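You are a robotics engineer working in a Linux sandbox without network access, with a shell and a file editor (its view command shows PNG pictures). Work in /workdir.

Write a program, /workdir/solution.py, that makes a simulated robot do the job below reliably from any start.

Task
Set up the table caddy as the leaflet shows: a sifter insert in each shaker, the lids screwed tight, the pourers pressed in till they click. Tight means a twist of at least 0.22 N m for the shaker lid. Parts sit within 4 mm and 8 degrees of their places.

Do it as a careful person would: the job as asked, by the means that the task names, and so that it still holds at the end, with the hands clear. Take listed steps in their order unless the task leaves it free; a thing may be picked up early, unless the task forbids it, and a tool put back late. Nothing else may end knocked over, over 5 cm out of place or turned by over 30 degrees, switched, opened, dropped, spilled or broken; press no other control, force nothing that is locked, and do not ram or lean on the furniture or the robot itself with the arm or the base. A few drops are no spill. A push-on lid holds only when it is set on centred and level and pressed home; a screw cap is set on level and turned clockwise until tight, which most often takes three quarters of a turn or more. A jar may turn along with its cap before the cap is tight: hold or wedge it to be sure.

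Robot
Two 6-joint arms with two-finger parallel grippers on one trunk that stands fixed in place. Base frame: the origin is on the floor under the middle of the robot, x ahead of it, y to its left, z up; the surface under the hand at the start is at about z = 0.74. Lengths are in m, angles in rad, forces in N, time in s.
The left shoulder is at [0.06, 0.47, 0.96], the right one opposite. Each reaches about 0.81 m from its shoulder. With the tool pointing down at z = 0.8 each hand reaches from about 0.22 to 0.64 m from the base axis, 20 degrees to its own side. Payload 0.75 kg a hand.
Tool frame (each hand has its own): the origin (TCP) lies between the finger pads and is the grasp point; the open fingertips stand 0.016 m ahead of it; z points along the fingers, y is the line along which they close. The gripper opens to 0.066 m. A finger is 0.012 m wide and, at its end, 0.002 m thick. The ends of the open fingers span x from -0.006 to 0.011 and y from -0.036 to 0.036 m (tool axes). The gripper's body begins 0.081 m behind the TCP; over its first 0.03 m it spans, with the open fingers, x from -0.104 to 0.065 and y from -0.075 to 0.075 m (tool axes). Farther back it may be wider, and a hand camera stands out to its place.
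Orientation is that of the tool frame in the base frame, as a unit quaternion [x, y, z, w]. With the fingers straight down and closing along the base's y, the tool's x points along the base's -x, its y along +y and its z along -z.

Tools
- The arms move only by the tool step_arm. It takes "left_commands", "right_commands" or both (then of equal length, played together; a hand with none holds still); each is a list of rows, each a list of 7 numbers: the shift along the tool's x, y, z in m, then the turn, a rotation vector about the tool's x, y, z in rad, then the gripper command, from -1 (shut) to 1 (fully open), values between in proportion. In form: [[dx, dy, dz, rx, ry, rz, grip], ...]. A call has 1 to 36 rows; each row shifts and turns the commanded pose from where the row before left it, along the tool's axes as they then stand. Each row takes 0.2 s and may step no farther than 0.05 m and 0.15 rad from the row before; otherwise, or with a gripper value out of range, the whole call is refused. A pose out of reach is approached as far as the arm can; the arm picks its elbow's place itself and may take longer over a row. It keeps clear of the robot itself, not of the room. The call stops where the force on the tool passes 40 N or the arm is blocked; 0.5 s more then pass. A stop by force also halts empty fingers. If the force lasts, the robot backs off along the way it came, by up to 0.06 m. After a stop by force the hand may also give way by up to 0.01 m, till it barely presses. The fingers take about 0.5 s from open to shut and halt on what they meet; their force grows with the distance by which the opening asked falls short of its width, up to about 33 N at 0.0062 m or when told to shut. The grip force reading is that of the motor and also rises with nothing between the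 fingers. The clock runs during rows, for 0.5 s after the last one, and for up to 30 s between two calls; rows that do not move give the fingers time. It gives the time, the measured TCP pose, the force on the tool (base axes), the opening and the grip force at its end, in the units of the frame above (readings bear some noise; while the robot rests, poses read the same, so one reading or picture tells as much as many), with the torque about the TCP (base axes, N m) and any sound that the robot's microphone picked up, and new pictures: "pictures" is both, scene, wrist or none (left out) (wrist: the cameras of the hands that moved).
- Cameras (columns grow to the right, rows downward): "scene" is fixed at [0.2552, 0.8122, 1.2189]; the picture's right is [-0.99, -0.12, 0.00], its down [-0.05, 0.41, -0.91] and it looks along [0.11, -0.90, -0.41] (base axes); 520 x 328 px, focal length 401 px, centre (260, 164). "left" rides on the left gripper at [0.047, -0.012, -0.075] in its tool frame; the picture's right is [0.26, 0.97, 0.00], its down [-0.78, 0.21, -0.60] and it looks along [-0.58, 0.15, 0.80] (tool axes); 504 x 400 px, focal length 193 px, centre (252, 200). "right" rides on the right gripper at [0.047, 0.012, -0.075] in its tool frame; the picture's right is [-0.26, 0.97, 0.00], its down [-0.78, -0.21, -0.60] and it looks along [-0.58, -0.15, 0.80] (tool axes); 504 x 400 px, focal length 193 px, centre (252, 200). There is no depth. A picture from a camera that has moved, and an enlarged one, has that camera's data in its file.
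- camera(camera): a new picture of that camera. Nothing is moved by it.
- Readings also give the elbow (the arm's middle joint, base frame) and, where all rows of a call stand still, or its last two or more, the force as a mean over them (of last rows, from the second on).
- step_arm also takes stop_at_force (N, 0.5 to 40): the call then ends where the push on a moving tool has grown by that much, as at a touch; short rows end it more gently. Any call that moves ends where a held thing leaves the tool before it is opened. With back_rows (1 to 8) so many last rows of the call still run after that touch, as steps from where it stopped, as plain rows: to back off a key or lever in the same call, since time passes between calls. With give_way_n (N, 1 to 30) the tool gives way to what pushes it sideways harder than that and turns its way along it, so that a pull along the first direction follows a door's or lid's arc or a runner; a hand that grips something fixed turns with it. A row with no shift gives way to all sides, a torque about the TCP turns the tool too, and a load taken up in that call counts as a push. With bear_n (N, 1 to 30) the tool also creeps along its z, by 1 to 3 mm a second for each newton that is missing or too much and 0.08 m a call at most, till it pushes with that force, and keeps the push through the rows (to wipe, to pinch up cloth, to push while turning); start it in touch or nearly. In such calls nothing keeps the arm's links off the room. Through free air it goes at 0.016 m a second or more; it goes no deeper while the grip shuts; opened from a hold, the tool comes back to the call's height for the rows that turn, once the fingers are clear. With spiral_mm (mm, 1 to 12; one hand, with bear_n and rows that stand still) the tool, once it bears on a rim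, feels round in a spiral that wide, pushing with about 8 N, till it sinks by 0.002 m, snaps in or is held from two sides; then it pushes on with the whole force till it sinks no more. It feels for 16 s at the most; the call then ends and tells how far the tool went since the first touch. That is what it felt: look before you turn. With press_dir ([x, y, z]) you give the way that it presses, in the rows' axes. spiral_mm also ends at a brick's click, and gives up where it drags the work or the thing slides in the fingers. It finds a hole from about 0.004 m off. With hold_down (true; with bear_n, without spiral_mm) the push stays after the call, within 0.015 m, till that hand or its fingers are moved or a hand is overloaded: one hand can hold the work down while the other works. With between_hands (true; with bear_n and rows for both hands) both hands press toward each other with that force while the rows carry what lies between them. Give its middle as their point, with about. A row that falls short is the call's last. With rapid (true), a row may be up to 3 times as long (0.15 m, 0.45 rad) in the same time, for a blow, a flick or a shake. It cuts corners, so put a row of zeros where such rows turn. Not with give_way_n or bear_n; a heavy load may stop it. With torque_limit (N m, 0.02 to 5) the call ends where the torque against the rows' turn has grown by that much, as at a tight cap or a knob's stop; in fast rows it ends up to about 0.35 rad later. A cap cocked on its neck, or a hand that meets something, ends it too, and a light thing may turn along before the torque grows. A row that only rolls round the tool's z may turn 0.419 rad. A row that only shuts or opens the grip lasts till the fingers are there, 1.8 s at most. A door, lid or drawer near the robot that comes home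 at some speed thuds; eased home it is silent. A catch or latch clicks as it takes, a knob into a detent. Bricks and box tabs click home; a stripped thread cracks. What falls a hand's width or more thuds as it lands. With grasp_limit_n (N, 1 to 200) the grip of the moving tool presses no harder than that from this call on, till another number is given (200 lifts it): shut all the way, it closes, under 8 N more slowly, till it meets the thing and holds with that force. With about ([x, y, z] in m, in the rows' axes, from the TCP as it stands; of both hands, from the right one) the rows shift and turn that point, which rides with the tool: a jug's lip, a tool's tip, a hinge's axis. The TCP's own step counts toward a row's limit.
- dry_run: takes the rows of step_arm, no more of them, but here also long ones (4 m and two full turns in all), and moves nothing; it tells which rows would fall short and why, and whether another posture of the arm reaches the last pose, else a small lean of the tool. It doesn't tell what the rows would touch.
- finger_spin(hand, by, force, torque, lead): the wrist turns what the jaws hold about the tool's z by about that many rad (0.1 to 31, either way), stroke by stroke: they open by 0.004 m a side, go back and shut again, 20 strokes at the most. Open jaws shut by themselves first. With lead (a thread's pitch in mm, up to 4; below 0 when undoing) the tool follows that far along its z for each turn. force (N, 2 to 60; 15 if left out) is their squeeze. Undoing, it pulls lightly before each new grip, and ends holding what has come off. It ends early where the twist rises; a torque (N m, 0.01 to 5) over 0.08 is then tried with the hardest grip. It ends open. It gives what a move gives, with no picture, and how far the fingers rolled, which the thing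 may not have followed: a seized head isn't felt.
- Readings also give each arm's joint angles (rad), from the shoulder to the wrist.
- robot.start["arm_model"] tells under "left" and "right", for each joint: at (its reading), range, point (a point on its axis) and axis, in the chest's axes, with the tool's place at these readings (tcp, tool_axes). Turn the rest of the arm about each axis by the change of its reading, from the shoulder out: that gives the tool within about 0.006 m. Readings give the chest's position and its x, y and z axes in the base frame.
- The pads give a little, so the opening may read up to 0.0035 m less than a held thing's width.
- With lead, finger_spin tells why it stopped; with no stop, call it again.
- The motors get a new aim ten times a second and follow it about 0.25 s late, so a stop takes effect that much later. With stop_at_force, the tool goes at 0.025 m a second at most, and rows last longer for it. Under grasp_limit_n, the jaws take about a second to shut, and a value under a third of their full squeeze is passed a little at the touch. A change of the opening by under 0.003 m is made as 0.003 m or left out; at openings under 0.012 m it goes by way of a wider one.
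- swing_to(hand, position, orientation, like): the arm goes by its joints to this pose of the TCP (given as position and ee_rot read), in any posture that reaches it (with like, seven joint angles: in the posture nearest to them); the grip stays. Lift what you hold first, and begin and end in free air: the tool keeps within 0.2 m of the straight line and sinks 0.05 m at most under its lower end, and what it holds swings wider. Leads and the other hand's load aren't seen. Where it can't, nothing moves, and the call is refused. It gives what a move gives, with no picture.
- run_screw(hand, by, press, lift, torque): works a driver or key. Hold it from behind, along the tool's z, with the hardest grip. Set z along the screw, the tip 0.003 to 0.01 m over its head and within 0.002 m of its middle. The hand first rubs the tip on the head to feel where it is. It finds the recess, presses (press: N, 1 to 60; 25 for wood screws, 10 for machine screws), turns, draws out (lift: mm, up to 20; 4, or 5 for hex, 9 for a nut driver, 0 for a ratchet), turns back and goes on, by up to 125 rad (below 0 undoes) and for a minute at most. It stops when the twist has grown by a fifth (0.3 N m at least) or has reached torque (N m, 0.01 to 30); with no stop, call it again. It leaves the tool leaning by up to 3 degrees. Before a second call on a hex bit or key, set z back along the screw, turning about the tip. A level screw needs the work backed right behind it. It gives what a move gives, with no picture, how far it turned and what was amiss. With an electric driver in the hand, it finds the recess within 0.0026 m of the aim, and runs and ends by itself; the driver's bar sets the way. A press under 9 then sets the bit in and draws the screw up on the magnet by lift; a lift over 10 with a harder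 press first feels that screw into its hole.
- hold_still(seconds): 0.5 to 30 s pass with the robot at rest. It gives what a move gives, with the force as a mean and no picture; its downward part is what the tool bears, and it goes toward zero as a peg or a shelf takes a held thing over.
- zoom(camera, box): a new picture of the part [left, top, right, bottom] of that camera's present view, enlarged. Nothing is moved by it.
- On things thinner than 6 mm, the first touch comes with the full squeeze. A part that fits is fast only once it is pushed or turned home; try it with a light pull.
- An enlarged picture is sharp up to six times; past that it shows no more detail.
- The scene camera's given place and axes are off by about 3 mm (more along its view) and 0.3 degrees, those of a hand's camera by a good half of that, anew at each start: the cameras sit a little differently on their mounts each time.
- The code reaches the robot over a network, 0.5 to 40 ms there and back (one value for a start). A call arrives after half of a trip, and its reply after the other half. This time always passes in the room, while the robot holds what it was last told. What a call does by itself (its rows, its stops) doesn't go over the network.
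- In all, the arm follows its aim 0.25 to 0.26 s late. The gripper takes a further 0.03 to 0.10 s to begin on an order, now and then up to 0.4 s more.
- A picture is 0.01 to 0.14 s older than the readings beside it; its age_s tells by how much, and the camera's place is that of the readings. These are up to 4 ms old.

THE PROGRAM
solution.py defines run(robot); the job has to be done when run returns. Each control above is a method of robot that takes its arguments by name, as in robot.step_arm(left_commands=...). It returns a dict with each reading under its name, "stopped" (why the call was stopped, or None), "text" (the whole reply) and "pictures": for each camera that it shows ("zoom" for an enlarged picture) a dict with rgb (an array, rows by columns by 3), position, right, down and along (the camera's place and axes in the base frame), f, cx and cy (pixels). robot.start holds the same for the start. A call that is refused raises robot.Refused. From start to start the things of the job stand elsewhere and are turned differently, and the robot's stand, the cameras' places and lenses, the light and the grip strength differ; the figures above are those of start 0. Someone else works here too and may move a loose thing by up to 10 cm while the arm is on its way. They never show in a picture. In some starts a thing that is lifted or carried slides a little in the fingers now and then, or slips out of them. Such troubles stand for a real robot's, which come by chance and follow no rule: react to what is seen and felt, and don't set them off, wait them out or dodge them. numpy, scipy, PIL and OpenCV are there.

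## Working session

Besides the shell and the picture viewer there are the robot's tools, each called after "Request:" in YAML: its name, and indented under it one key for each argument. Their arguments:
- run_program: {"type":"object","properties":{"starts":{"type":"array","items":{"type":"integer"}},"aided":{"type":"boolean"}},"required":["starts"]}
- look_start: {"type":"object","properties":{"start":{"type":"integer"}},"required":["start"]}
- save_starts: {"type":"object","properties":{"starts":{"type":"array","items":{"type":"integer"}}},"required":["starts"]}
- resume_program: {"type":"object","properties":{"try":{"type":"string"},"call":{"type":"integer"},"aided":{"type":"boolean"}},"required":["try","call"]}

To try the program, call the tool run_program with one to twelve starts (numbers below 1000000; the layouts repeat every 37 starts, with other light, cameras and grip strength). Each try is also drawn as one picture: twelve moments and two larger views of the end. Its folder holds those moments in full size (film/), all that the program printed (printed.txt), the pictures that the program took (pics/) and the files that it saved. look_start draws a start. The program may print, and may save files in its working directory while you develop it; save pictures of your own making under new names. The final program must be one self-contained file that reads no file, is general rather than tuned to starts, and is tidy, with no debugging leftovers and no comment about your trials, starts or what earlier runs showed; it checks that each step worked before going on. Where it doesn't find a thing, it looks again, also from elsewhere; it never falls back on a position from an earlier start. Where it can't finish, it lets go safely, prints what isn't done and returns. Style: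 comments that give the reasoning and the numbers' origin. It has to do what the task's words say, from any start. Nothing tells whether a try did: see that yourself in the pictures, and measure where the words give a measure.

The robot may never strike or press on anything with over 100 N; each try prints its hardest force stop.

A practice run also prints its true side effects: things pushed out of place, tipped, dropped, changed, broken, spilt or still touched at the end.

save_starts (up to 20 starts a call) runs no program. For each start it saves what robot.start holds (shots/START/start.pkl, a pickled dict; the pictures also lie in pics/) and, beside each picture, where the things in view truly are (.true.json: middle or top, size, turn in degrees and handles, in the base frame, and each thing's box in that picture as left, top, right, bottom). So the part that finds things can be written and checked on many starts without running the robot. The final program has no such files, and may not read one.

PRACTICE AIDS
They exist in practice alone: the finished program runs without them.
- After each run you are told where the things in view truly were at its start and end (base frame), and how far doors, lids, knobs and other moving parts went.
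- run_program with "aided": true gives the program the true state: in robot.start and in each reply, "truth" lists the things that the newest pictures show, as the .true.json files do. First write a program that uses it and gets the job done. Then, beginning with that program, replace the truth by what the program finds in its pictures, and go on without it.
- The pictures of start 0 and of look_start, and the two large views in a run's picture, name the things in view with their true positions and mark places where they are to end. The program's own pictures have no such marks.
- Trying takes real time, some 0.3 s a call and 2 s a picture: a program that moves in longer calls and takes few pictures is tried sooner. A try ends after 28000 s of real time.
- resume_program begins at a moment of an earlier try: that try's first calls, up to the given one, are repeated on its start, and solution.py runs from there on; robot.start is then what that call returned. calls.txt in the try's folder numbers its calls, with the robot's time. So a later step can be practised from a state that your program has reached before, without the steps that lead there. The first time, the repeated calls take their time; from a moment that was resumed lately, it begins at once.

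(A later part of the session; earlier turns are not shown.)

View /workdir/m.png

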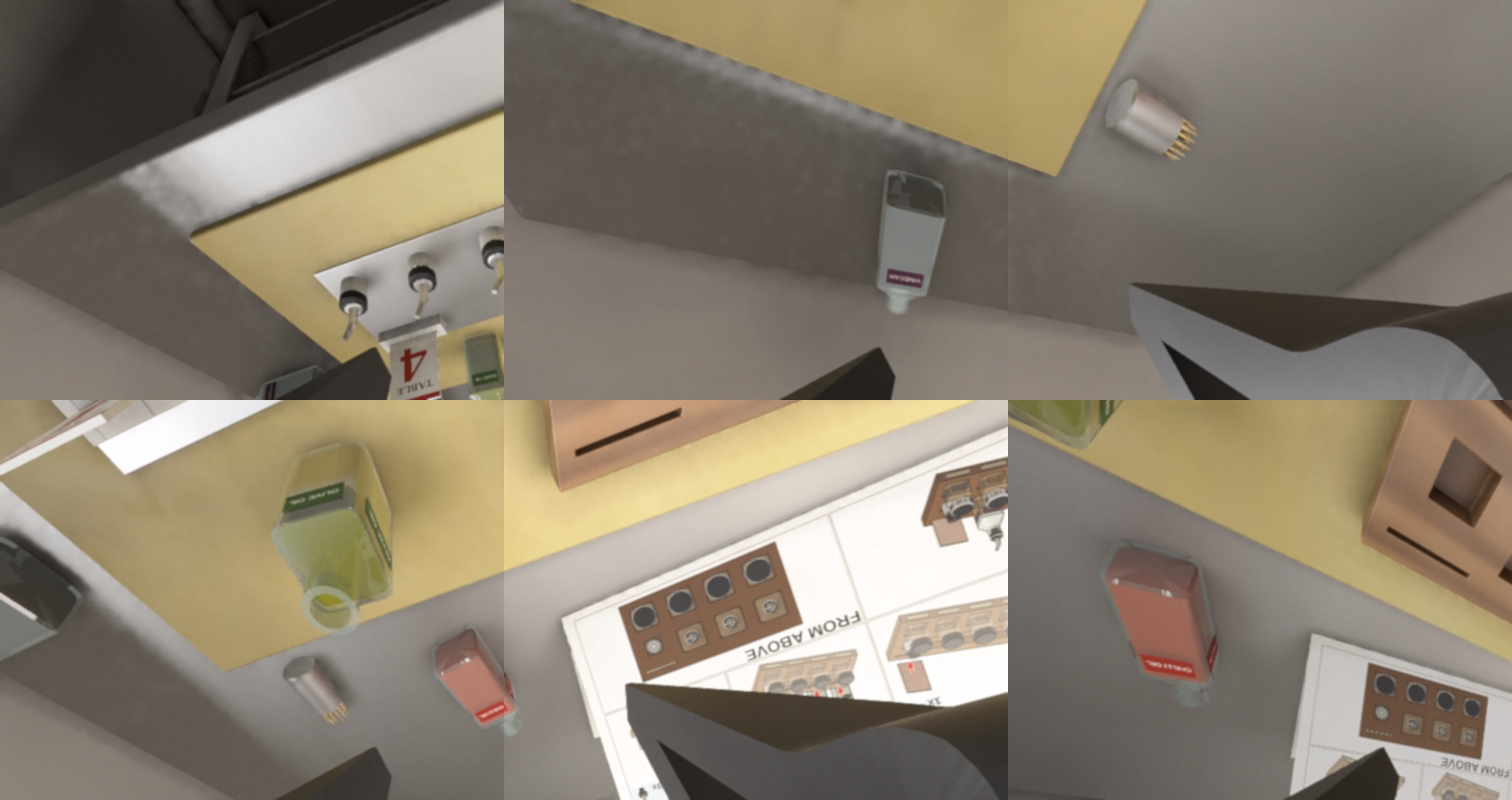

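```bash
cd /workdir; wc -l src/*.py dev/*.py; cat build.py mk.sh
```

```text
   115 src/10_geometry.py
    84 src/20_kinematics.py
   142 src/25_arm.py
   125 src/30_views.py
   166 src/40_calibration.py
   210 src/50_shapes.py
    53 src/55_kinds.py
    66 src/60_finding.py
    34 dev/ds.py
    71 dev/fit0.py
    28 dev/fitshape.py
    72 dev/h.py
    98 dev/hx.py
    73 dev/kin.py
    17 dev/meas.py
    37 dev/reg0.py
    30 dev/reg1.py
     8 dev/show.py
   975 dev/sol.py
    16 dev/t1.py
     4 dev/t2.py
    43 dev/t3.py
    13 dev/t4.py
     9 dev/tcal.py
     9 dev/tcal2.py
    17 dev/vis.py
    22 dev/x.py
    17 dev/x_cal.py
    17 dev/x_fric.py
  2571 total
import glob,sys
def build(out='solution.py',extra=''):
    s='\n\n'.join(open(f).read() for f in sorted(glob.glob('/workdir/src/*.py')))
    if extra: s+='\n\n'+open(extra).read()
    open('/workdir/'+out,'w').write(s)
if __name__=='__main__':
    build('dev/sol.py')
    build('solution.py',sys.argv[1] if len(sys.argv)>1 else '')
cd /workdir; cat dev/h.py dev/x.py > dev/hx.py; cat >> dev/hx.py <<'F'
_run=run
def run(robot):
    try: _run(robot)
    except Exception as e: print('EXC',repr(e),[(f.name,f.lineno) for f in traceback.extract_tb(e.__traceback__)][1:5])
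F
python3 build.py dev/hx.py; rm -f m.png
```

```bash
cd /workdir; cat src/00* src/10* src/20* src/25*
```

```text
import itertools

import cv2
import numpy as np
from scipy.spatial.transform import Rotation

# ---------------------------------------------------------------- geometry
# A pose is a 4 x 4 matrix in the base frame. Lengths are in m, angles in rad.

UP = np.array([0.0, 0.0, 1.0])
DOWN = np.diag([-1.0, 1.0, -1.0])  # fingers down, closing along the base's y


def rot_x(a):
    c, s = np.cos(a), np.sin(a)
    return np.array([[1, 0, 0], [0, c, -s], [0, s, c]])


def rot_y(a):
    c, s = np.cos(a), np.sin(a)
    return np.array([[c, 0, s], [0, 1, 0], [-s, 0, c]])


def rot_z(a):
    c, s = np.cos(a), np.sin(a)
    return np.array([[c, -s, 0], [s, c, 0], [0, 0, 1]])


def rot(vector):
    return cv2.Rodrigues(np.array(vector, float))[0]


def rotvec(R):
    return Rotation.from_matrix(R).as_rotvec()


def pose(p=(0, 0, 0), R=None):
    T = np.eye(4)
    T[:3, 3] = p
    if R is not None:
        T[:3, :3] = R
    return T


def inv(T):
    return pose(-T[:3, :3].T @ T[:3, 3], T[:3, :3].T)


def apply(T, points):
    return np.asarray(points) @ T[:3, :3].T + T[:3, 3]


def shifted(T, by):
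    return pose(T[:3, 3] + by, T[:3, :3])


def nudged(T, twist):
    """T shifted by twist[:3] and turned about its origin by twist[3:], in base axes."""
    return pose(T[:3, 3] + twist[:3], rot(twist[3:]) @ T[:3, :3])


def between(A, B):
    """The twist that nudges A into B."""
    return np.r_[B[:3, 3] - A[:3, 3], rotvec(B[:3, :3] @ A[:3, :3].T)]


def norm(v):
    return np.linalg.norm(v, axis=-1)


def unit(v):
    return v / (norm(v)[..., None] + 1e-12)


def wrap(a, period=2 * np.pi):
    return (a + period / 2) % period - period / 2


def heading(v):
    return np.arctan2(v[1], v[0])


def compass(a):
    return np.array([np.cos(a), np.sin(a), 0.0])


def tool_axes(yaw, lean=0.0, towards=0.0):
    """Fingers down and turned by yaw, their tips then swung by lean towards a heading."""
    return rot(compass(towards - np.pi / 2) * lean) @ rot_z(yaw) @ DOWN


def grid(*axes):
    return np.stack(np.meshgrid(*axes, indexing="ij"), -1).reshape(-1, len(axes))


def span(half, step):
    """Evenly spaced values from -half to half, zero among them."""
    n = int(round(half / step))
    return np.arange(-n, n + 1) * step


def robust_fit(residual, sigma, scale, x=None, rounds=4):
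    """Gauss-Newton with Cauchy weights; the unknowns are held near zero by their sigma.

    Returns the unknowns, the last residuals and the unknowns' covariance."""
    sigma = np.asarray(sigma, float)
    u = np.zeros(len(sigma)) if x is None else x / sigma
    r = residual(u * sigma)
    J = np.array([(residual((u + 1e-3 * e) * sigma) - r) / 1e-3 for e in np.eye(len(u))]).T
    for _ in range(rounds):
        w = 1 / (scale ** 2 + r ** 2)
        H = (J.T * w) @ J + np.eye(len(u))
        u = u - np.linalg.solve(H, J.T @ (w * r) + u)
        r = residual(u * sigma)
    return u * sigma, r, np.linalg.inv(H) * np.outer(sigma, sigma)
# ---------------------------------------------------------------- the arms' kinematics
# Link lengths as robot.start["arm_model"] gives them. The upper arm has a 0.06 m dog-leg.
UPPER_ARM, FOREARM, HAND = 0.3059, 0.3, 0.1997
DOG_LEG = np.arctan2(0.06, 0.3)
LINK_TO_TOOL = np.array([[0.0, 0, 1], [0, 1, 0], [-1, 0, 0]])
# Joint ranges with a margin; the elbow also stays 0.2 rad short of a straight arm.
JOINT_LOW = np.array([-1.6, -1.0, DOG_LEG + 0.2, -2.2, 0.12, -2.95])
JOINT_HIGH = np.array([1.6, 1.17, 2.6, 2.2, 2.1, 2.95])


class Kinematics:
    """One arm. Joints: shoulder yaw and pitch, elbow, forearm roll, wrist pitch, wrist roll.

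    The true joints are the read ones plus constant offsets and a sag that grows with the
    reach. These, and how the camera sits on its mount, are in `errors` once calibrated."""

    # How large each error may be: six offsets, two sags, the camera's shift and turn.
    SIGMA = np.array([0.02, 0.012, 0.012, 0.05, 0.03, 0.04, 0.01, 0.01] + [0.002] * 3 + [0.003] * 3)

    def __init__(self, name, start):
        self.name = name
        self.side = -1 if name == "left" else 1  # the left arm is the right one mirrored
        self.shoulder = np.array(start["arm_model"][name]["point"][1]) + start["chest position"]
        self.errors = np.zeros(len(self.SIGMA))
        self.cast = np.zeros(3, np.float32)  # its camera's colour cast
        picture = start["pictures"][name]
        self.mount = inv(self.read_pose(start)) @ camera_pose(picture)
        self.focal, self.frame = picture["f"], np.array(picture["rgb"].shape[1::-1])

    def read_pose(self, reply):
        R = Rotation.from_quat(reply[self.name + "_ee_rot"]).as_matrix()
        return pose(reply[self.name + "_position"], R)

    def read_joints(self, reply):
        a, s = reply[self.name + "_joint angles"], self.side
        return np.array([s * a[0], a[1], a[3], s * a[4], a[5], s * a[6]])

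    def links(self, q):
        """The elbow, the wrist and the tool's pose."""
        yaw, rise = rot_z(q[0]), np.pi / 2 - DOG_LEG - q[1]
        forearm = yaw @ rot_y(q[1] + q[2] - np.pi / 2)
        elbow = self.shoulder + yaw @ [UPPER_ARM * np.cos(rise), 0, UPPER_ARM * np.sin(rise)]
        wrist = elbow + FOREARM * forearm[:, 0]
        R = forearm @ rot_x(q[3]) @ rot_y(q[4]) @ rot_x(q[5]) @ LINK_TO_TOOL
        return elbow, wrist, pose(wrist + HAND * R[:, 2], R)

    def forward(self, q):
        return self.links(q)[2]

    def inverse(self, T):
        """Elbow-up joints for poses (..., 4, 4); NaN where the wrist is out of reach."""
        R = T[..., :3, :3]
        w = T[..., :3, 3] - HAND * R[..., 2] - self.shoulder
        c = ((w ** 2).sum(-1) - UPPER_ARM ** 2 - FOREARM ** 2) / (2 * UPPER_ARM * FOREARM)
        bend = np.arccos(np.where(abs(c) < 1, c, np.nan))
        yaw = np.arctan2(w[..., 1], w[..., 0])
        rise = np.arctan2(w[..., 2], np.hypot(w[..., 0], w[..., 1])) + np.arctan2(
            FOREARM * np.sin(bend), UPPER_ARM + FOREARM * np.cos(bend))
        dip = bend - rise
        x = np.stack([np.cos(yaw) * np.cos(dip), np.sin(yaw) * np.cos(dip), -np.sin(dip)], -1)
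        y = np.stack([-np.sin(yaw), np.cos(yaw), 0 * yaw], -1)
        M = np.stack([x, y, np.cross(x, y)], -2) @ R @ LINK_TO_TOOL.T
        return np.stack([yaw, np.pi / 2 - DOG_LEG - rise, bend + DOG_LEG,
                         np.arctan2(M[..., 1, 0], -M[..., 2, 0]),
                         np.arccos(np.clip(M[..., 0, 0], -1, 1)),
                         np.arctan2(M[..., 0, 1], M[..., 0, 2])], -1)

    def offsets(self, q, errors=None):
        e = self.errors if errors is None else errors
        upper, fore = np.sin(q[1] + DOG_LEG), np.sin(q[1] + q[2])  # the links' lever arms
        return e[:6] + [0, e[6] * (upper + fore - 1.5), e[7] * (fore - 1), 0, 0, 0]

    def correction(self, q, errors=None):
        """What turns a pose read at the joints q into the true one."""
        return self.forward(q + self.offsets(q, errors)) @ inv(self.forward(q))

    def remount(self, errors=None):
        """The true camera in the frame of the given one."""
        e = self.errors if errors is None else errors
        return pose(e[8:11], rot(e[11:14]))

    def reaches(self, T):
        q = self.inverse(T) - self.errors[:6]
        return ((q > JOINT_LOW) & (q < JOINT_HIGH)).all(-1)
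# ---------------------------------------------------------------- moving an arm
FULL_GAP = 0.066
# A soft joint rests BIAS short of its aim from gravity, and BAND more from friction in the
# way that it last moved (rad, found by stepping each joint to and fro).
BIAS = np.array([0.0, -0.017, -0.006, 0.0, -0.002, 0.0])
BAND = np.array([0.002, 0.012, 0.005, 0.003, 0.003, 0.002])


class Stopped(Exception):
    """A move ended early: it met something, or the held thing left the fingers."""


class Arm(Kinematics):
    """Moves one arm to true poses. It keeps track of the commanded pose, `aim`."""

    def __init__(self, robot, name):
        super().__init__(name, robot.start)
        self.robot = robot
        self.reply = robot.start
        self.aim = self.read_pose(self.reply)
        self.target = self.joints  # where the joints are meant to be
        self.lead, self.way = BIAS.copy(), np.zeros(6)  # aim minus target, and the last way
        self.opening = FULL_GAP
        self.adrift = False  # whether the aim is only roughly known

    @property
    def joints(self):
        return self.inverse(self.read_pose(self.reply))

    @property
    def pose(self):
        return self.true_pose(self.joints)

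    @property
    def gap(self):
        return self.reply[self.name + "_finger_gap"]

    def true_pose(self, q):
        return self.forward(q + self.offsets(q))

    def joints_for(self, T):
        q = self.inverse(T)
        return q - self.offsets(q - self.errors[:6])

    def rows_to(self, T):
        """Rows from the aim to T, split to keep within 0.05 m and 0.15 rad each."""
        start, twist = self.aim, between(self.aim, T)
        count = int(max(norm(twist[:3]) / 0.049, norm(twist[3:]) / 0.149)) + 1
        rows = []
        for k in range(1, count + 1):
            goal = nudged(start, twist * k / count)
            step = inv(self.aim) @ goal
            rows.append([*step[:3, 3].tolist(), *rotvec(step[:3, :3]).tolist(),
                         2 * float(self.opening) / FULL_GAP - 1])
            self.aim = goal
        return rows

    def send(self, rows, **options):
        for k in range(0, len(rows), 36):
            self.reply = self.robot.step_arm(**{self.name + "_commands": rows[k:k + 36]},
                                             pictures="none", **options)
            if self.reply["stopped"] or "out of reach" in self.reply["text"]:
                self.take_over()
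                raise Stopped(self.reply["stopped"] or "out of reach")

    def take_over(self):
        """After a stop or one of the robot's own skills, it goes on from where the tool is."""
        self.target = self.joints
        self.aim = self.forward(self.target + self.lead)
        self.adrift = True

    def follow(self, path, **options):
        """Goes through these joint places, leading each joint by its friction."""
        rows = []
        for q in path:
            way = np.where(abs(q - self.target) > 0.0007, np.sign(q - self.target), self.way)
            self.lead = np.where(way == self.way, self.lead, BIAS + way * BAND)
            self.target, self.way = q, way
            rows += self.rows_to(self.forward(q + self.lead))
        self.send(rows, **options)

    def line_path(self, start, T, step):
        twist = between(start, T)
        count = int(max(norm(twist[:3]) / step, norm(twist[3:]) / min(0.13, 8 * step))) + 1
        return [self.joints_for(nudged(start, twist * k / count)) for k in range(1, count + 1)]

    def line(self, *poses, step=0.03, **options):
        """Straight lines through these true poses, `step` m in each 0.2 s."""
        path = []
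        for start, T in zip((self.true_pose(self.target),) + poses, poses):
            path += self.line_path(start, T, step)
        self.follow(path, **options)

    def trim(self):
        """After a move in free air: what each joint still misses goes into its lead."""
        usual = BIAS + self.way * BAND
        self.lead = np.clip(self.lead + 0.6 * (self.target - self.joints), usual - 0.012, usual + 0.012)

    def jacobian(self, point):
        """How a point that rides with the tool shifts and turns with each joint."""
        q = self.joints
        local = inv(self.pose) @ pose(point)
        return np.array([between(self.true_pose(q) @ local, self.true_pose(q + 1e-5 * e) @ local) / 1e-5
                         for e in np.eye(6)]).T

    def grip(self, opening, force=None):
        self.opening = float(np.clip(opening, 0, FULL_GAP))
        self.send(self.rows_to(self.aim), **({"grasp_limit_n": force} if force else {}))

    def swing(self, T):
        """To a pose in free air, by the robot's own joint move, which also fixes the aim."""
        self.target, self.way, self.lead = self.joints_for(T), np.zeros(6), BIAS.copy()
        self.aim = self.forward(self.target + self.lead)
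        self.reply = self.robot.swing_to(hand=self.name, position=self.aim[:3, 3].tolist(),
                                         orientation=Rotation.from_matrix(self.aim[:3, :3]).as_quat().tolist())

    def travel(self, T):
        """Along a straight line in joint space."""
        start, goal = self.target, self.joints_for(T)
        probe = [self.forward(start + (goal - start) * k / 8) for k in range(9)]
        twists = np.array([between(a, b) for a, b in zip(probe, probe[1:])])
        count = int(8 * max(norm(twists[:, :3]).max() / 0.04, norm(twists[:, 3:]).max() / 0.135)) + 1
        self.follow([start + (goal - start) * k / count for k in range(1, count + 1)])

    def rest(self):
        """Lets the arm come to rest, since a picture is up to 0.14 s older than its readings."""
        self.reply = self.robot.hold_still(seconds=0.5)

    def look(self, box=None):
        """A picture of this hand's camera, or of a box in it (as shares of its size), enlarged."""
        if box is None:
            return View(self.robot.camera(camera=self.name)["pictures"][self.name], self, self.reply)
        box = np.round(np.tile(self.frame, 2) * box).astype(int).tolist()
        return View(self.robot.zoom(camera=self.name, box=box)["pictures"]["zoom"], self, self.reply)

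    def look_at(self, point, radius):
        """A picture enlarged to a ball round a point."""
        x, y, z = apply(inv(self.pose @ self.mount @ self.remount()), point)
        z = max(z, 0.02)
        half = np.clip(self.focal * radius * norm([x, y, z]) / z ** 2 / self.frame[1], 1 / 12, 1 / 2)
        middle = np.clip(self.focal * np.array([x, y]) / z / self.frame + 0.5, half, 1 - half)
        return self.look(np.r_[middle - half, middle + half])cat: 'src/00*': No such file or directory
```

```bash
cd /workdir; cat src/30* src/40*
```

```text
# ---------------------------------------------------------------- pictures

def camera_pose(picture):
    u, _, v = np.linalg.svd(np.array([picture["right"], picture["down"], picture["along"]]).T)
    return pose(picture["position"], u @ v)


# The corners of one finger in tool axes, y counted from its pad, as the hand cameras show it.
FINGER = np.array([[x * s, y, z] for s in (1, -1) for x, y, z in
                   [(0.007, 0, 0.016), (0.007, 0.004, 0.016), (0.018, 0.002, -0.056),
                    (0.016, 0.036, -0.05)]])


FINGER_MOUNT = np.array([[x * s, y, z] for s in (1, -1) for x, y, z in
                         [(0.019, 0.003, -0.056), (0.019, 0.003, -0.07), (0.02, 0.018, -0.047),
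                          (0.02, 0.05, -0.047), (0.02, 0.05, -0.07)]])


def sample(image, uv, nearest=False):
    """The image's values at pixel places (..., 2); zero outside."""
    n = uv.size // 2
    flat = np.zeros((-(-max(n, 1) // 1024) * 1024, 2), np.float32)  # remap wants short rows
    flat[:n] = uv.reshape(-1, 2)
    out = cv2.remap(image, flat.reshape(-1, 1024, 2), None,
                    cv2.INTER_NEAREST if nearest else cv2.INTER_LINEAR)
    return out.reshape(len(flat), -1)[:n].reshape(uv.shape[:-1] + image.shape[2:])


def tones(rgb):
    """Red over green, green over blue and lightness, all as logarithms: a surface keeps the
    first two, and a step keeps all three, in bright and in dim light."""
    c = np.log(rgb.astype(np.float32) + 8)
    return c @ np.array([[1, 0, 1 / 3], [-1, 1, 1 / 3], [0, -1, 1 / 3]], np.float32)


def colour_cast(pictures):
    """Most of the room is grey, so the commonest colour in a camera's pictures is its cast."""
    c = np.vstack([tones(cv2.blur(rgb, (5, 5))[::4, ::4]).reshape(-1, 3) for rgb in pictures])
    c = c[(c[:, 2] > 4.2) & (c[:, 2] < 5.4), :2]
    cast = np.median(c, 0)
    for _ in range(5):
        cast = c[norm(c - cast) < 0.08].mean(0)
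    return np.r_[cast, 0].astype(np.float32)


class View:
    """A picture with its camera. `free` is 0 where the camera's own fingers are."""

    def __init__(self, picture, kin=None, reply=None):
        self.rgb = cv2.GaussianBlur(np.asarray(picture["rgb"], np.uint8), (0, 0), 0.6)  # less grain
        self.f = picture["f"]
        self.centre = np.array([picture["cx"], picture["cy"]]) - 0.5  # pixel middles are whole
        self.given = self.T = camera_pose(picture)
        self.kin = kin
        self.free = np.ones(self.rgb.shape[:2], np.uint8)
        if kin:
            self.joints = kin.read_joints(reply)
            self.T = self.true_pose()
            self.mask_fingers(reply[kin.name + "_finger_gap"])

    def true_pose(self, errors=None):
        return self.kin.correction(self.joints, errors) @ self.given @ self.kin.remount(errors)

    def mask_fingers(self, gap):
        camera = self.kin.mount @ self.kin.remount()
        for side in (1, -1):
            for part in (FINGER, FINGER_MOUNT):
                uv = self.project((part + [0, gap / 2, 0]) * [1, side, 1], camera)
                hull = cv2.convexHull(np.clip(uv, -3e4, 3e4).astype(np.int32))
                cv2.fillConvexPoly(self.free, hull, 0)
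        margin = 2 * int(0.02 * self.f) + 1  # 2 mm at the fingertips, for the mount's error
        self.free = cv2.erode(self.free, np.ones((margin, margin), np.uint8))

    @property
    def eye(self):
        return self.T[:3, 3]

    def project(self, points, T=None):
        T = self.T if T is None else T
        X = (points - T[:3, 3]) @ T[:3, :3]
        return self.f * X[..., :2] / np.maximum(X[..., 2:], 1e-4) + self.centre

    def rays(self, uv):
        xy = (np.asarray(uv, float) - self.centre) / self.f
        return np.concatenate([xy, np.ones_like(xy[..., :1])], -1) @ self.T[:3, :3].T

    def on_level(self, uv, z):
        d = self.rays(uv)
        return self.eye + d * (z - self.eye[2]) / np.minimum(d[..., 2:], -1e-3)

    def sees(self, points):
        return sample(self.free, self.project(points), True) > 0

    def pixel_size(self, point):
        return max((point - self.eye) @ self.T[:3, 2], 0.02) / self.f

    def colours(self, uv):
        return tones(sample(self.rgb, uv)) - self.kin.cast

    def snap(self, points, outward, along, reach, tone=0, towards=None):
        """Looks for each model edge within `reach` pixels across it.

        tone tells whether its inside is darker (-1) or lighter (1); or `towards` is the way
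        that the colour steps going outward. With neither, any step counts.
        Returns the pixels found, the edges' normals there and the steps' strengths."""
        uv = self.project(points)
        t = unit(self.project(points + 1e-3 * along) - uv)
        n = np.stack([t[:, 1], -t[:, 0]], 1)
        n *= np.sign(((self.project(points + 1e-3 * outward) - uv) * n).sum(1))[:, None]
        pitch = max(0.5, reach / 10)
        s = span(reach + 3 * pitch, pitch)
        line = uv[:, None] + n[:, None] * s[:, None]
        c = sum(self.colours(line + k * pitch * t[:, None]) for k in (-2, 0, 2)) / 3
        d = c[:, 4:] + c[:, 3:-1] - c[:, 1:-3] - c[:, :-4]
        if towards is None:
            tone = np.reshape(tone, (-1, 1))
            step = (norm(d[..., :2]) + np.where(tone, -tone * d[..., 2], abs(d[..., 2]))) / 2
        else:
            step = d @ towards / 2
        s = s[2:-2]
        k = (step * np.exp(-0.5 * (s / reach) ** 2))[:, 1:-1].argmax(1) + 1
        a, b, c = (step[np.arange(len(k)), k + j] for j in (-1, 0, 1))
        offset = s[k] + pitch * np.clip((a - c) / np.minimum(2 * (a - 2 * b + c), -1e-6), -1, 1)
        clear = sample(self.free, line[:, ::3], True).min(1) > 0
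        return uv + n * offset[:, None], n, b * clear
# ---------------------------------------------------------------- caddy, board and calibration
# Heights of the table and of the yellow board on it, and the caddy's measures. The caddy's
# frame lies in the middle of its top: x runs along the rows, y from the labels to the back.
TABLE_Z, BOARD_Z, CADDY_Z = 0.740, 0.754, 0.782
CADDY_SIZE, BOARD_SIZE = np.array([0.29, 0.16]), np.array([0.88, 0.32])
# Each place as the leaflet shows it: x, y, length and width of the opening.
PLACES = {
    "chilli flakes": (-0.105, -0.042, 0.0465, 0.0465), "oregano": (-0.035, -0.042, 0.0465, 0.0465),
    "cheese": (0.035, -0.042, 0.0465, 0.0465), "salt": (0.105, -0.042, 0.0465, 0.0465),
    "olive oil": (-0.105, 0.030, 0.0465, 0.0465), "chilli oil": (-0.035, 0.030, 0.0465, 0.0465),
    "vinegar": (0.035, 0.030, 0.0465, 0.0465), "toothpicks": (0.105, 0.020, 0.031, 0.031),
    "card": (0.105, 0.0645, 0.0575, 0.0035),
}
BRIGHTER = np.array([0.0, 0.0, 1.0])
LESS_YELLOW = np.array([-0.5, -1.0, 0.0])


def rectangle(x, y, length, width, step):
    """Points round a level rectangle, with their outward normals."""
    points, normals = [], []
    for k in range(4):
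        n, t = compass(k * np.pi / 2), compass((k + 1) * np.pi / 2)
        half, side = (length / 2, width) if k % 2 == 0 else (width / 2, length)
        for s in span(max(side / 2 - step * 0.7, 0), step):
            points.append([x, y, 0] + n * half + t * s)
            normals.append(n)
    return np.array(points), np.array(normals)


POCKET_EDGES = [np.vstack(a) for a in zip(*(rectangle(*p, 0.008) for p in PLACES.values()))]


def flat_pose(x, y, yaw, z):
    return pose([x, y, z], rot_z(yaw))


def board_and_wood(view):
    """Masks of the board's yellow, about (0.07, 0.30) in `tones`, and the caddy's red brown."""
    c = tones(cv2.GaussianBlur(view.rgb, (0, 0), 0.8)) - view.kin.cast
    red, warm = c[..., 0], c[..., 1]
    board = (warm > 0.17) & (red < 0.45 * warm) & (red > -0.1 * warm)
    wood = (warm > 0.08) & (red > 0.6 * warm) & (red < 3 * warm) & (red > 0.14)
    return board, wood


def from_above(views, masks, z, corner, shape, step):
    """For each cell of a level grid, the share of the views in which a mask covers it."""
    cells = grid(corner[0] + np.arange(shape[0]) * step, corner[1] + np.arange(shape[1]) * step, [z])
    hits, seen = np.zeros(len(cells)), np.zeros(len(cells))
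    for view, mask in zip(views, masks):
        uv = view.project(cells)
        weight = sample(view.free, uv, True) / norm(cells - view.eye) ** 2
        hits += weight * sample(mask.astype(np.uint8), uv, True)
        seen += weight
    return (hits / (seen + 1)).reshape(shape).astype(np.float32)


def best_box(share, corner, step, size, yaws):
    """Middle and heading of the box of this size that holds most of a map's patch."""
    best = (-np.inf,)
    n = int(norm(size) / step) | 1
    cells = grid(span(n // 2, 1), span(n // 2, 1), [0]) * step
    for yaw in yaws:
        box = (abs(cells @ rot_z(yaw))[:, :2] < size / 2).all(1).reshape(n, n).astype(np.float32)
        fit = cv2.filter2D(share - 0.4, -1, box, borderType=cv2.BORDER_CONSTANT)
        i, j = np.unravel_index(fit.argmax(), fit.shape)
        best = max(best, (fit[i, j] / box.sum(), corner[0] + i * step, corner[1] + j * step, yaw))
    return np.array(best[1:]) if best[0] > 0.05 else None


def pocket_match(view, caddies):
    """How well the pockets' rims, dark inside, show at each of these caddy poses."""
    points, normals = POCKET_EDGES
    sides = [view.project(np.einsum("kij,nj->kni", caddies[:, :3, :3], points + s * normals)
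                          + caddies[:, None, :3, 3]) for s in (0.002, -0.002)]
    grey = np.log(cv2.GaussianBlur(view.rgb[..., 0], (0, 0), 0.7).astype(np.float32) + 12)
    step = np.clip(sample(grey, sides[0]) - sample(grey, sides[1]), -0.2, 0.2)
    return (step * sample(view.free, sides[0], True) * sample(view.free, sides[1], True)).sum(1)


def search_caddy(view, x, y, yaw, far, turn):
    """The best match near a guess, first in steps of 4 mm and then of 1.5 mm."""
    for shifts, turns in ((span(far, 0.004), span(turn, 0.04)), (span(0.003, 0.0015), span(0.03, 0.015))):
        tries = grid(x + shifts, y + shifts, yaw + turns)
        scores = pocket_match(view, np.array([flat_pose(*t, CADDY_Z) for t in tries]))
        x, y, yaw = tries[scores.argmax()]
    return scores.max(), flat_pose(x, y, yaw, CADDY_Z)


def board_edges(view, board):
    """The board's outline as this view has it: its foot where the side shows, else its top."""
    T = flat_pose(*board[:3], BOARD_Z)
    corners, normals = rectangle(0, 0, 1, 1, 0.025)
    side_shows = ((view.eye - apply(T, corners * [*board[3:], 0])) * (normals @ T[:3, :3].T)).sum(1) > 0
    return corners - np.outer(side_shows, UP) * (BOARD_Z - TABLE_Z), normals @ T[:3, :3].T


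def on_board(board, points):
    return apply(flat_pose(*board[:3], BOARD_Z), points * [*board[3:], 1])


def calibrate(views, kins):
    """Finds caddy and board, and with them the arms' errors, from all the views together.

    Returns the caddy's pose and the board (x, y, heading, length, width), or None."""
    for kin in kins:
        kin.cast = colour_cast([v.rgb for v in views if v.kin is kin])
    corner, shape, step = np.array([0.15, -0.8]), (175, 375), 0.004
    boards, woods = zip(*(board_and_wood(v) for v in views))
    wood = from_above(views, woods, CADDY_Z, corner, shape, step)
    rough = best_box(wood, corner, step, CADDY_SIZE, span(np.pi / 2, 0.04))
    yellow = from_above(views, boards, BOARD_Z, corner, shape, step)
    board = best_box(np.maximum(yellow, wood / 2), corner, step, BOARD_SIZE, np.pi / 2 + span(0.15, 0.015))
    if rough is None or board is None:
        return None
    board = np.r_[board, BOARD_SIZE]

    # Uncalibrated cameras disagree by up to 4 cm, so each view finds the pockets by itself.
    # The slot and the small pocket tell the caddy's two ends apart.
    good = [v for v in views if v.sees(apply(flat_pose(*rough[:3], CADDY_Z), POCKET_EDGES[0])).mean() > 0.6
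            and norm(v.eye[:2] - rough[:2]) < 0.35]
    matches = [[search_caddy(v, *rough[:2], rough[2] + flip, 0.04, 0.12) for v in good] for flip in (0, np.pi)]
    flip = int(np.argmax([sum(score for score, _ in m) for m in matches]))
    found = {v: T for v, (score, T) in zip(good, matches[flip]) if score > 8}
    if any(sum(v.kin is k for v in found) < 2 for k in kins):
        return None

    n = len(Kinematics.SIGMA)
    first = np.r_[np.zeros(2 * n), rough[:2], rough[2] + flip * np.pi, board]
    sigma = np.r_[Kinematics.SIGMA, Kinematics.SIGMA, 0.03, 0.03, 0.1, 0.03, 0.03, 0.1, 0.01, 0.01]

    def unpack(x):
        x = first + x
        return {k: x[i * n:][:n] for i, k in enumerate(kins)}, flat_pose(*x[2 * n:][:3], CADDY_Z), x[-5:]

    def residual(x):
        errors, caddy, board = unpack(x)
        cameras = {v: v.true_pose(errors[v.kin]) for v in views}
        return np.concatenate([
            ((v.project(apply(caddy, p) if pockets else on_board(board, p), cameras[v]) - uv) * normal).sum(1)
            for v, pockets, p, uv, normal in edges])

    x = np.zeros(len(sigma))
    for k, (pocket_reach, board_reach) in enumerate([(3, 0), (4, 14), (3, 6), (2, 3), (2, 2)]):
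        edges = []
        errors, caddy, board = unpack(x)
        for v in views:
            if k > 0 or v in found:
                T = caddy if k > 0 else found[v]
                p, out = POCKET_EDGES[0], POCKET_EDGES[1] @ T[:3, :3].T
                uv, normal, strength = v.snap(apply(T, p), out, np.cross(UP, out), pocket_reach, towards=BRIGHTER)
                ok = (strength > 0.05) & (norm(apply(T, p) - v.eye) < 0.45)
                edges.append((v, True, p[ok], uv[ok], normal[ok]))
            if board_reach:
                p, out = board_edges(v, board)
                uv, normal, strength = v.snap(on_board(board, p), out, np.cross(UP, out), board_reach, towards=LESS_YELLOW)
                ok = (strength > 0.1) & (norm(on_board(board, p) - v.eye) < 0.55)
                edges.append((v, False, p[ok], uv[ok], normal[ok]))
        for scale in ([20, 3, 1] if k == 0 else [pocket_reach / 2.5]):
            x, r, _ = robust_fit(residual, sigma, scale, x)
        errors, caddy, board = unpack(x)
        for kin in kins:
            kin.errors = errors[kin]
        for v in views:
            v.T = v.true_pose()
    return (caddy, board, np.median(abs(r))) if np.median(abs(r)) < 0.7 else None
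```

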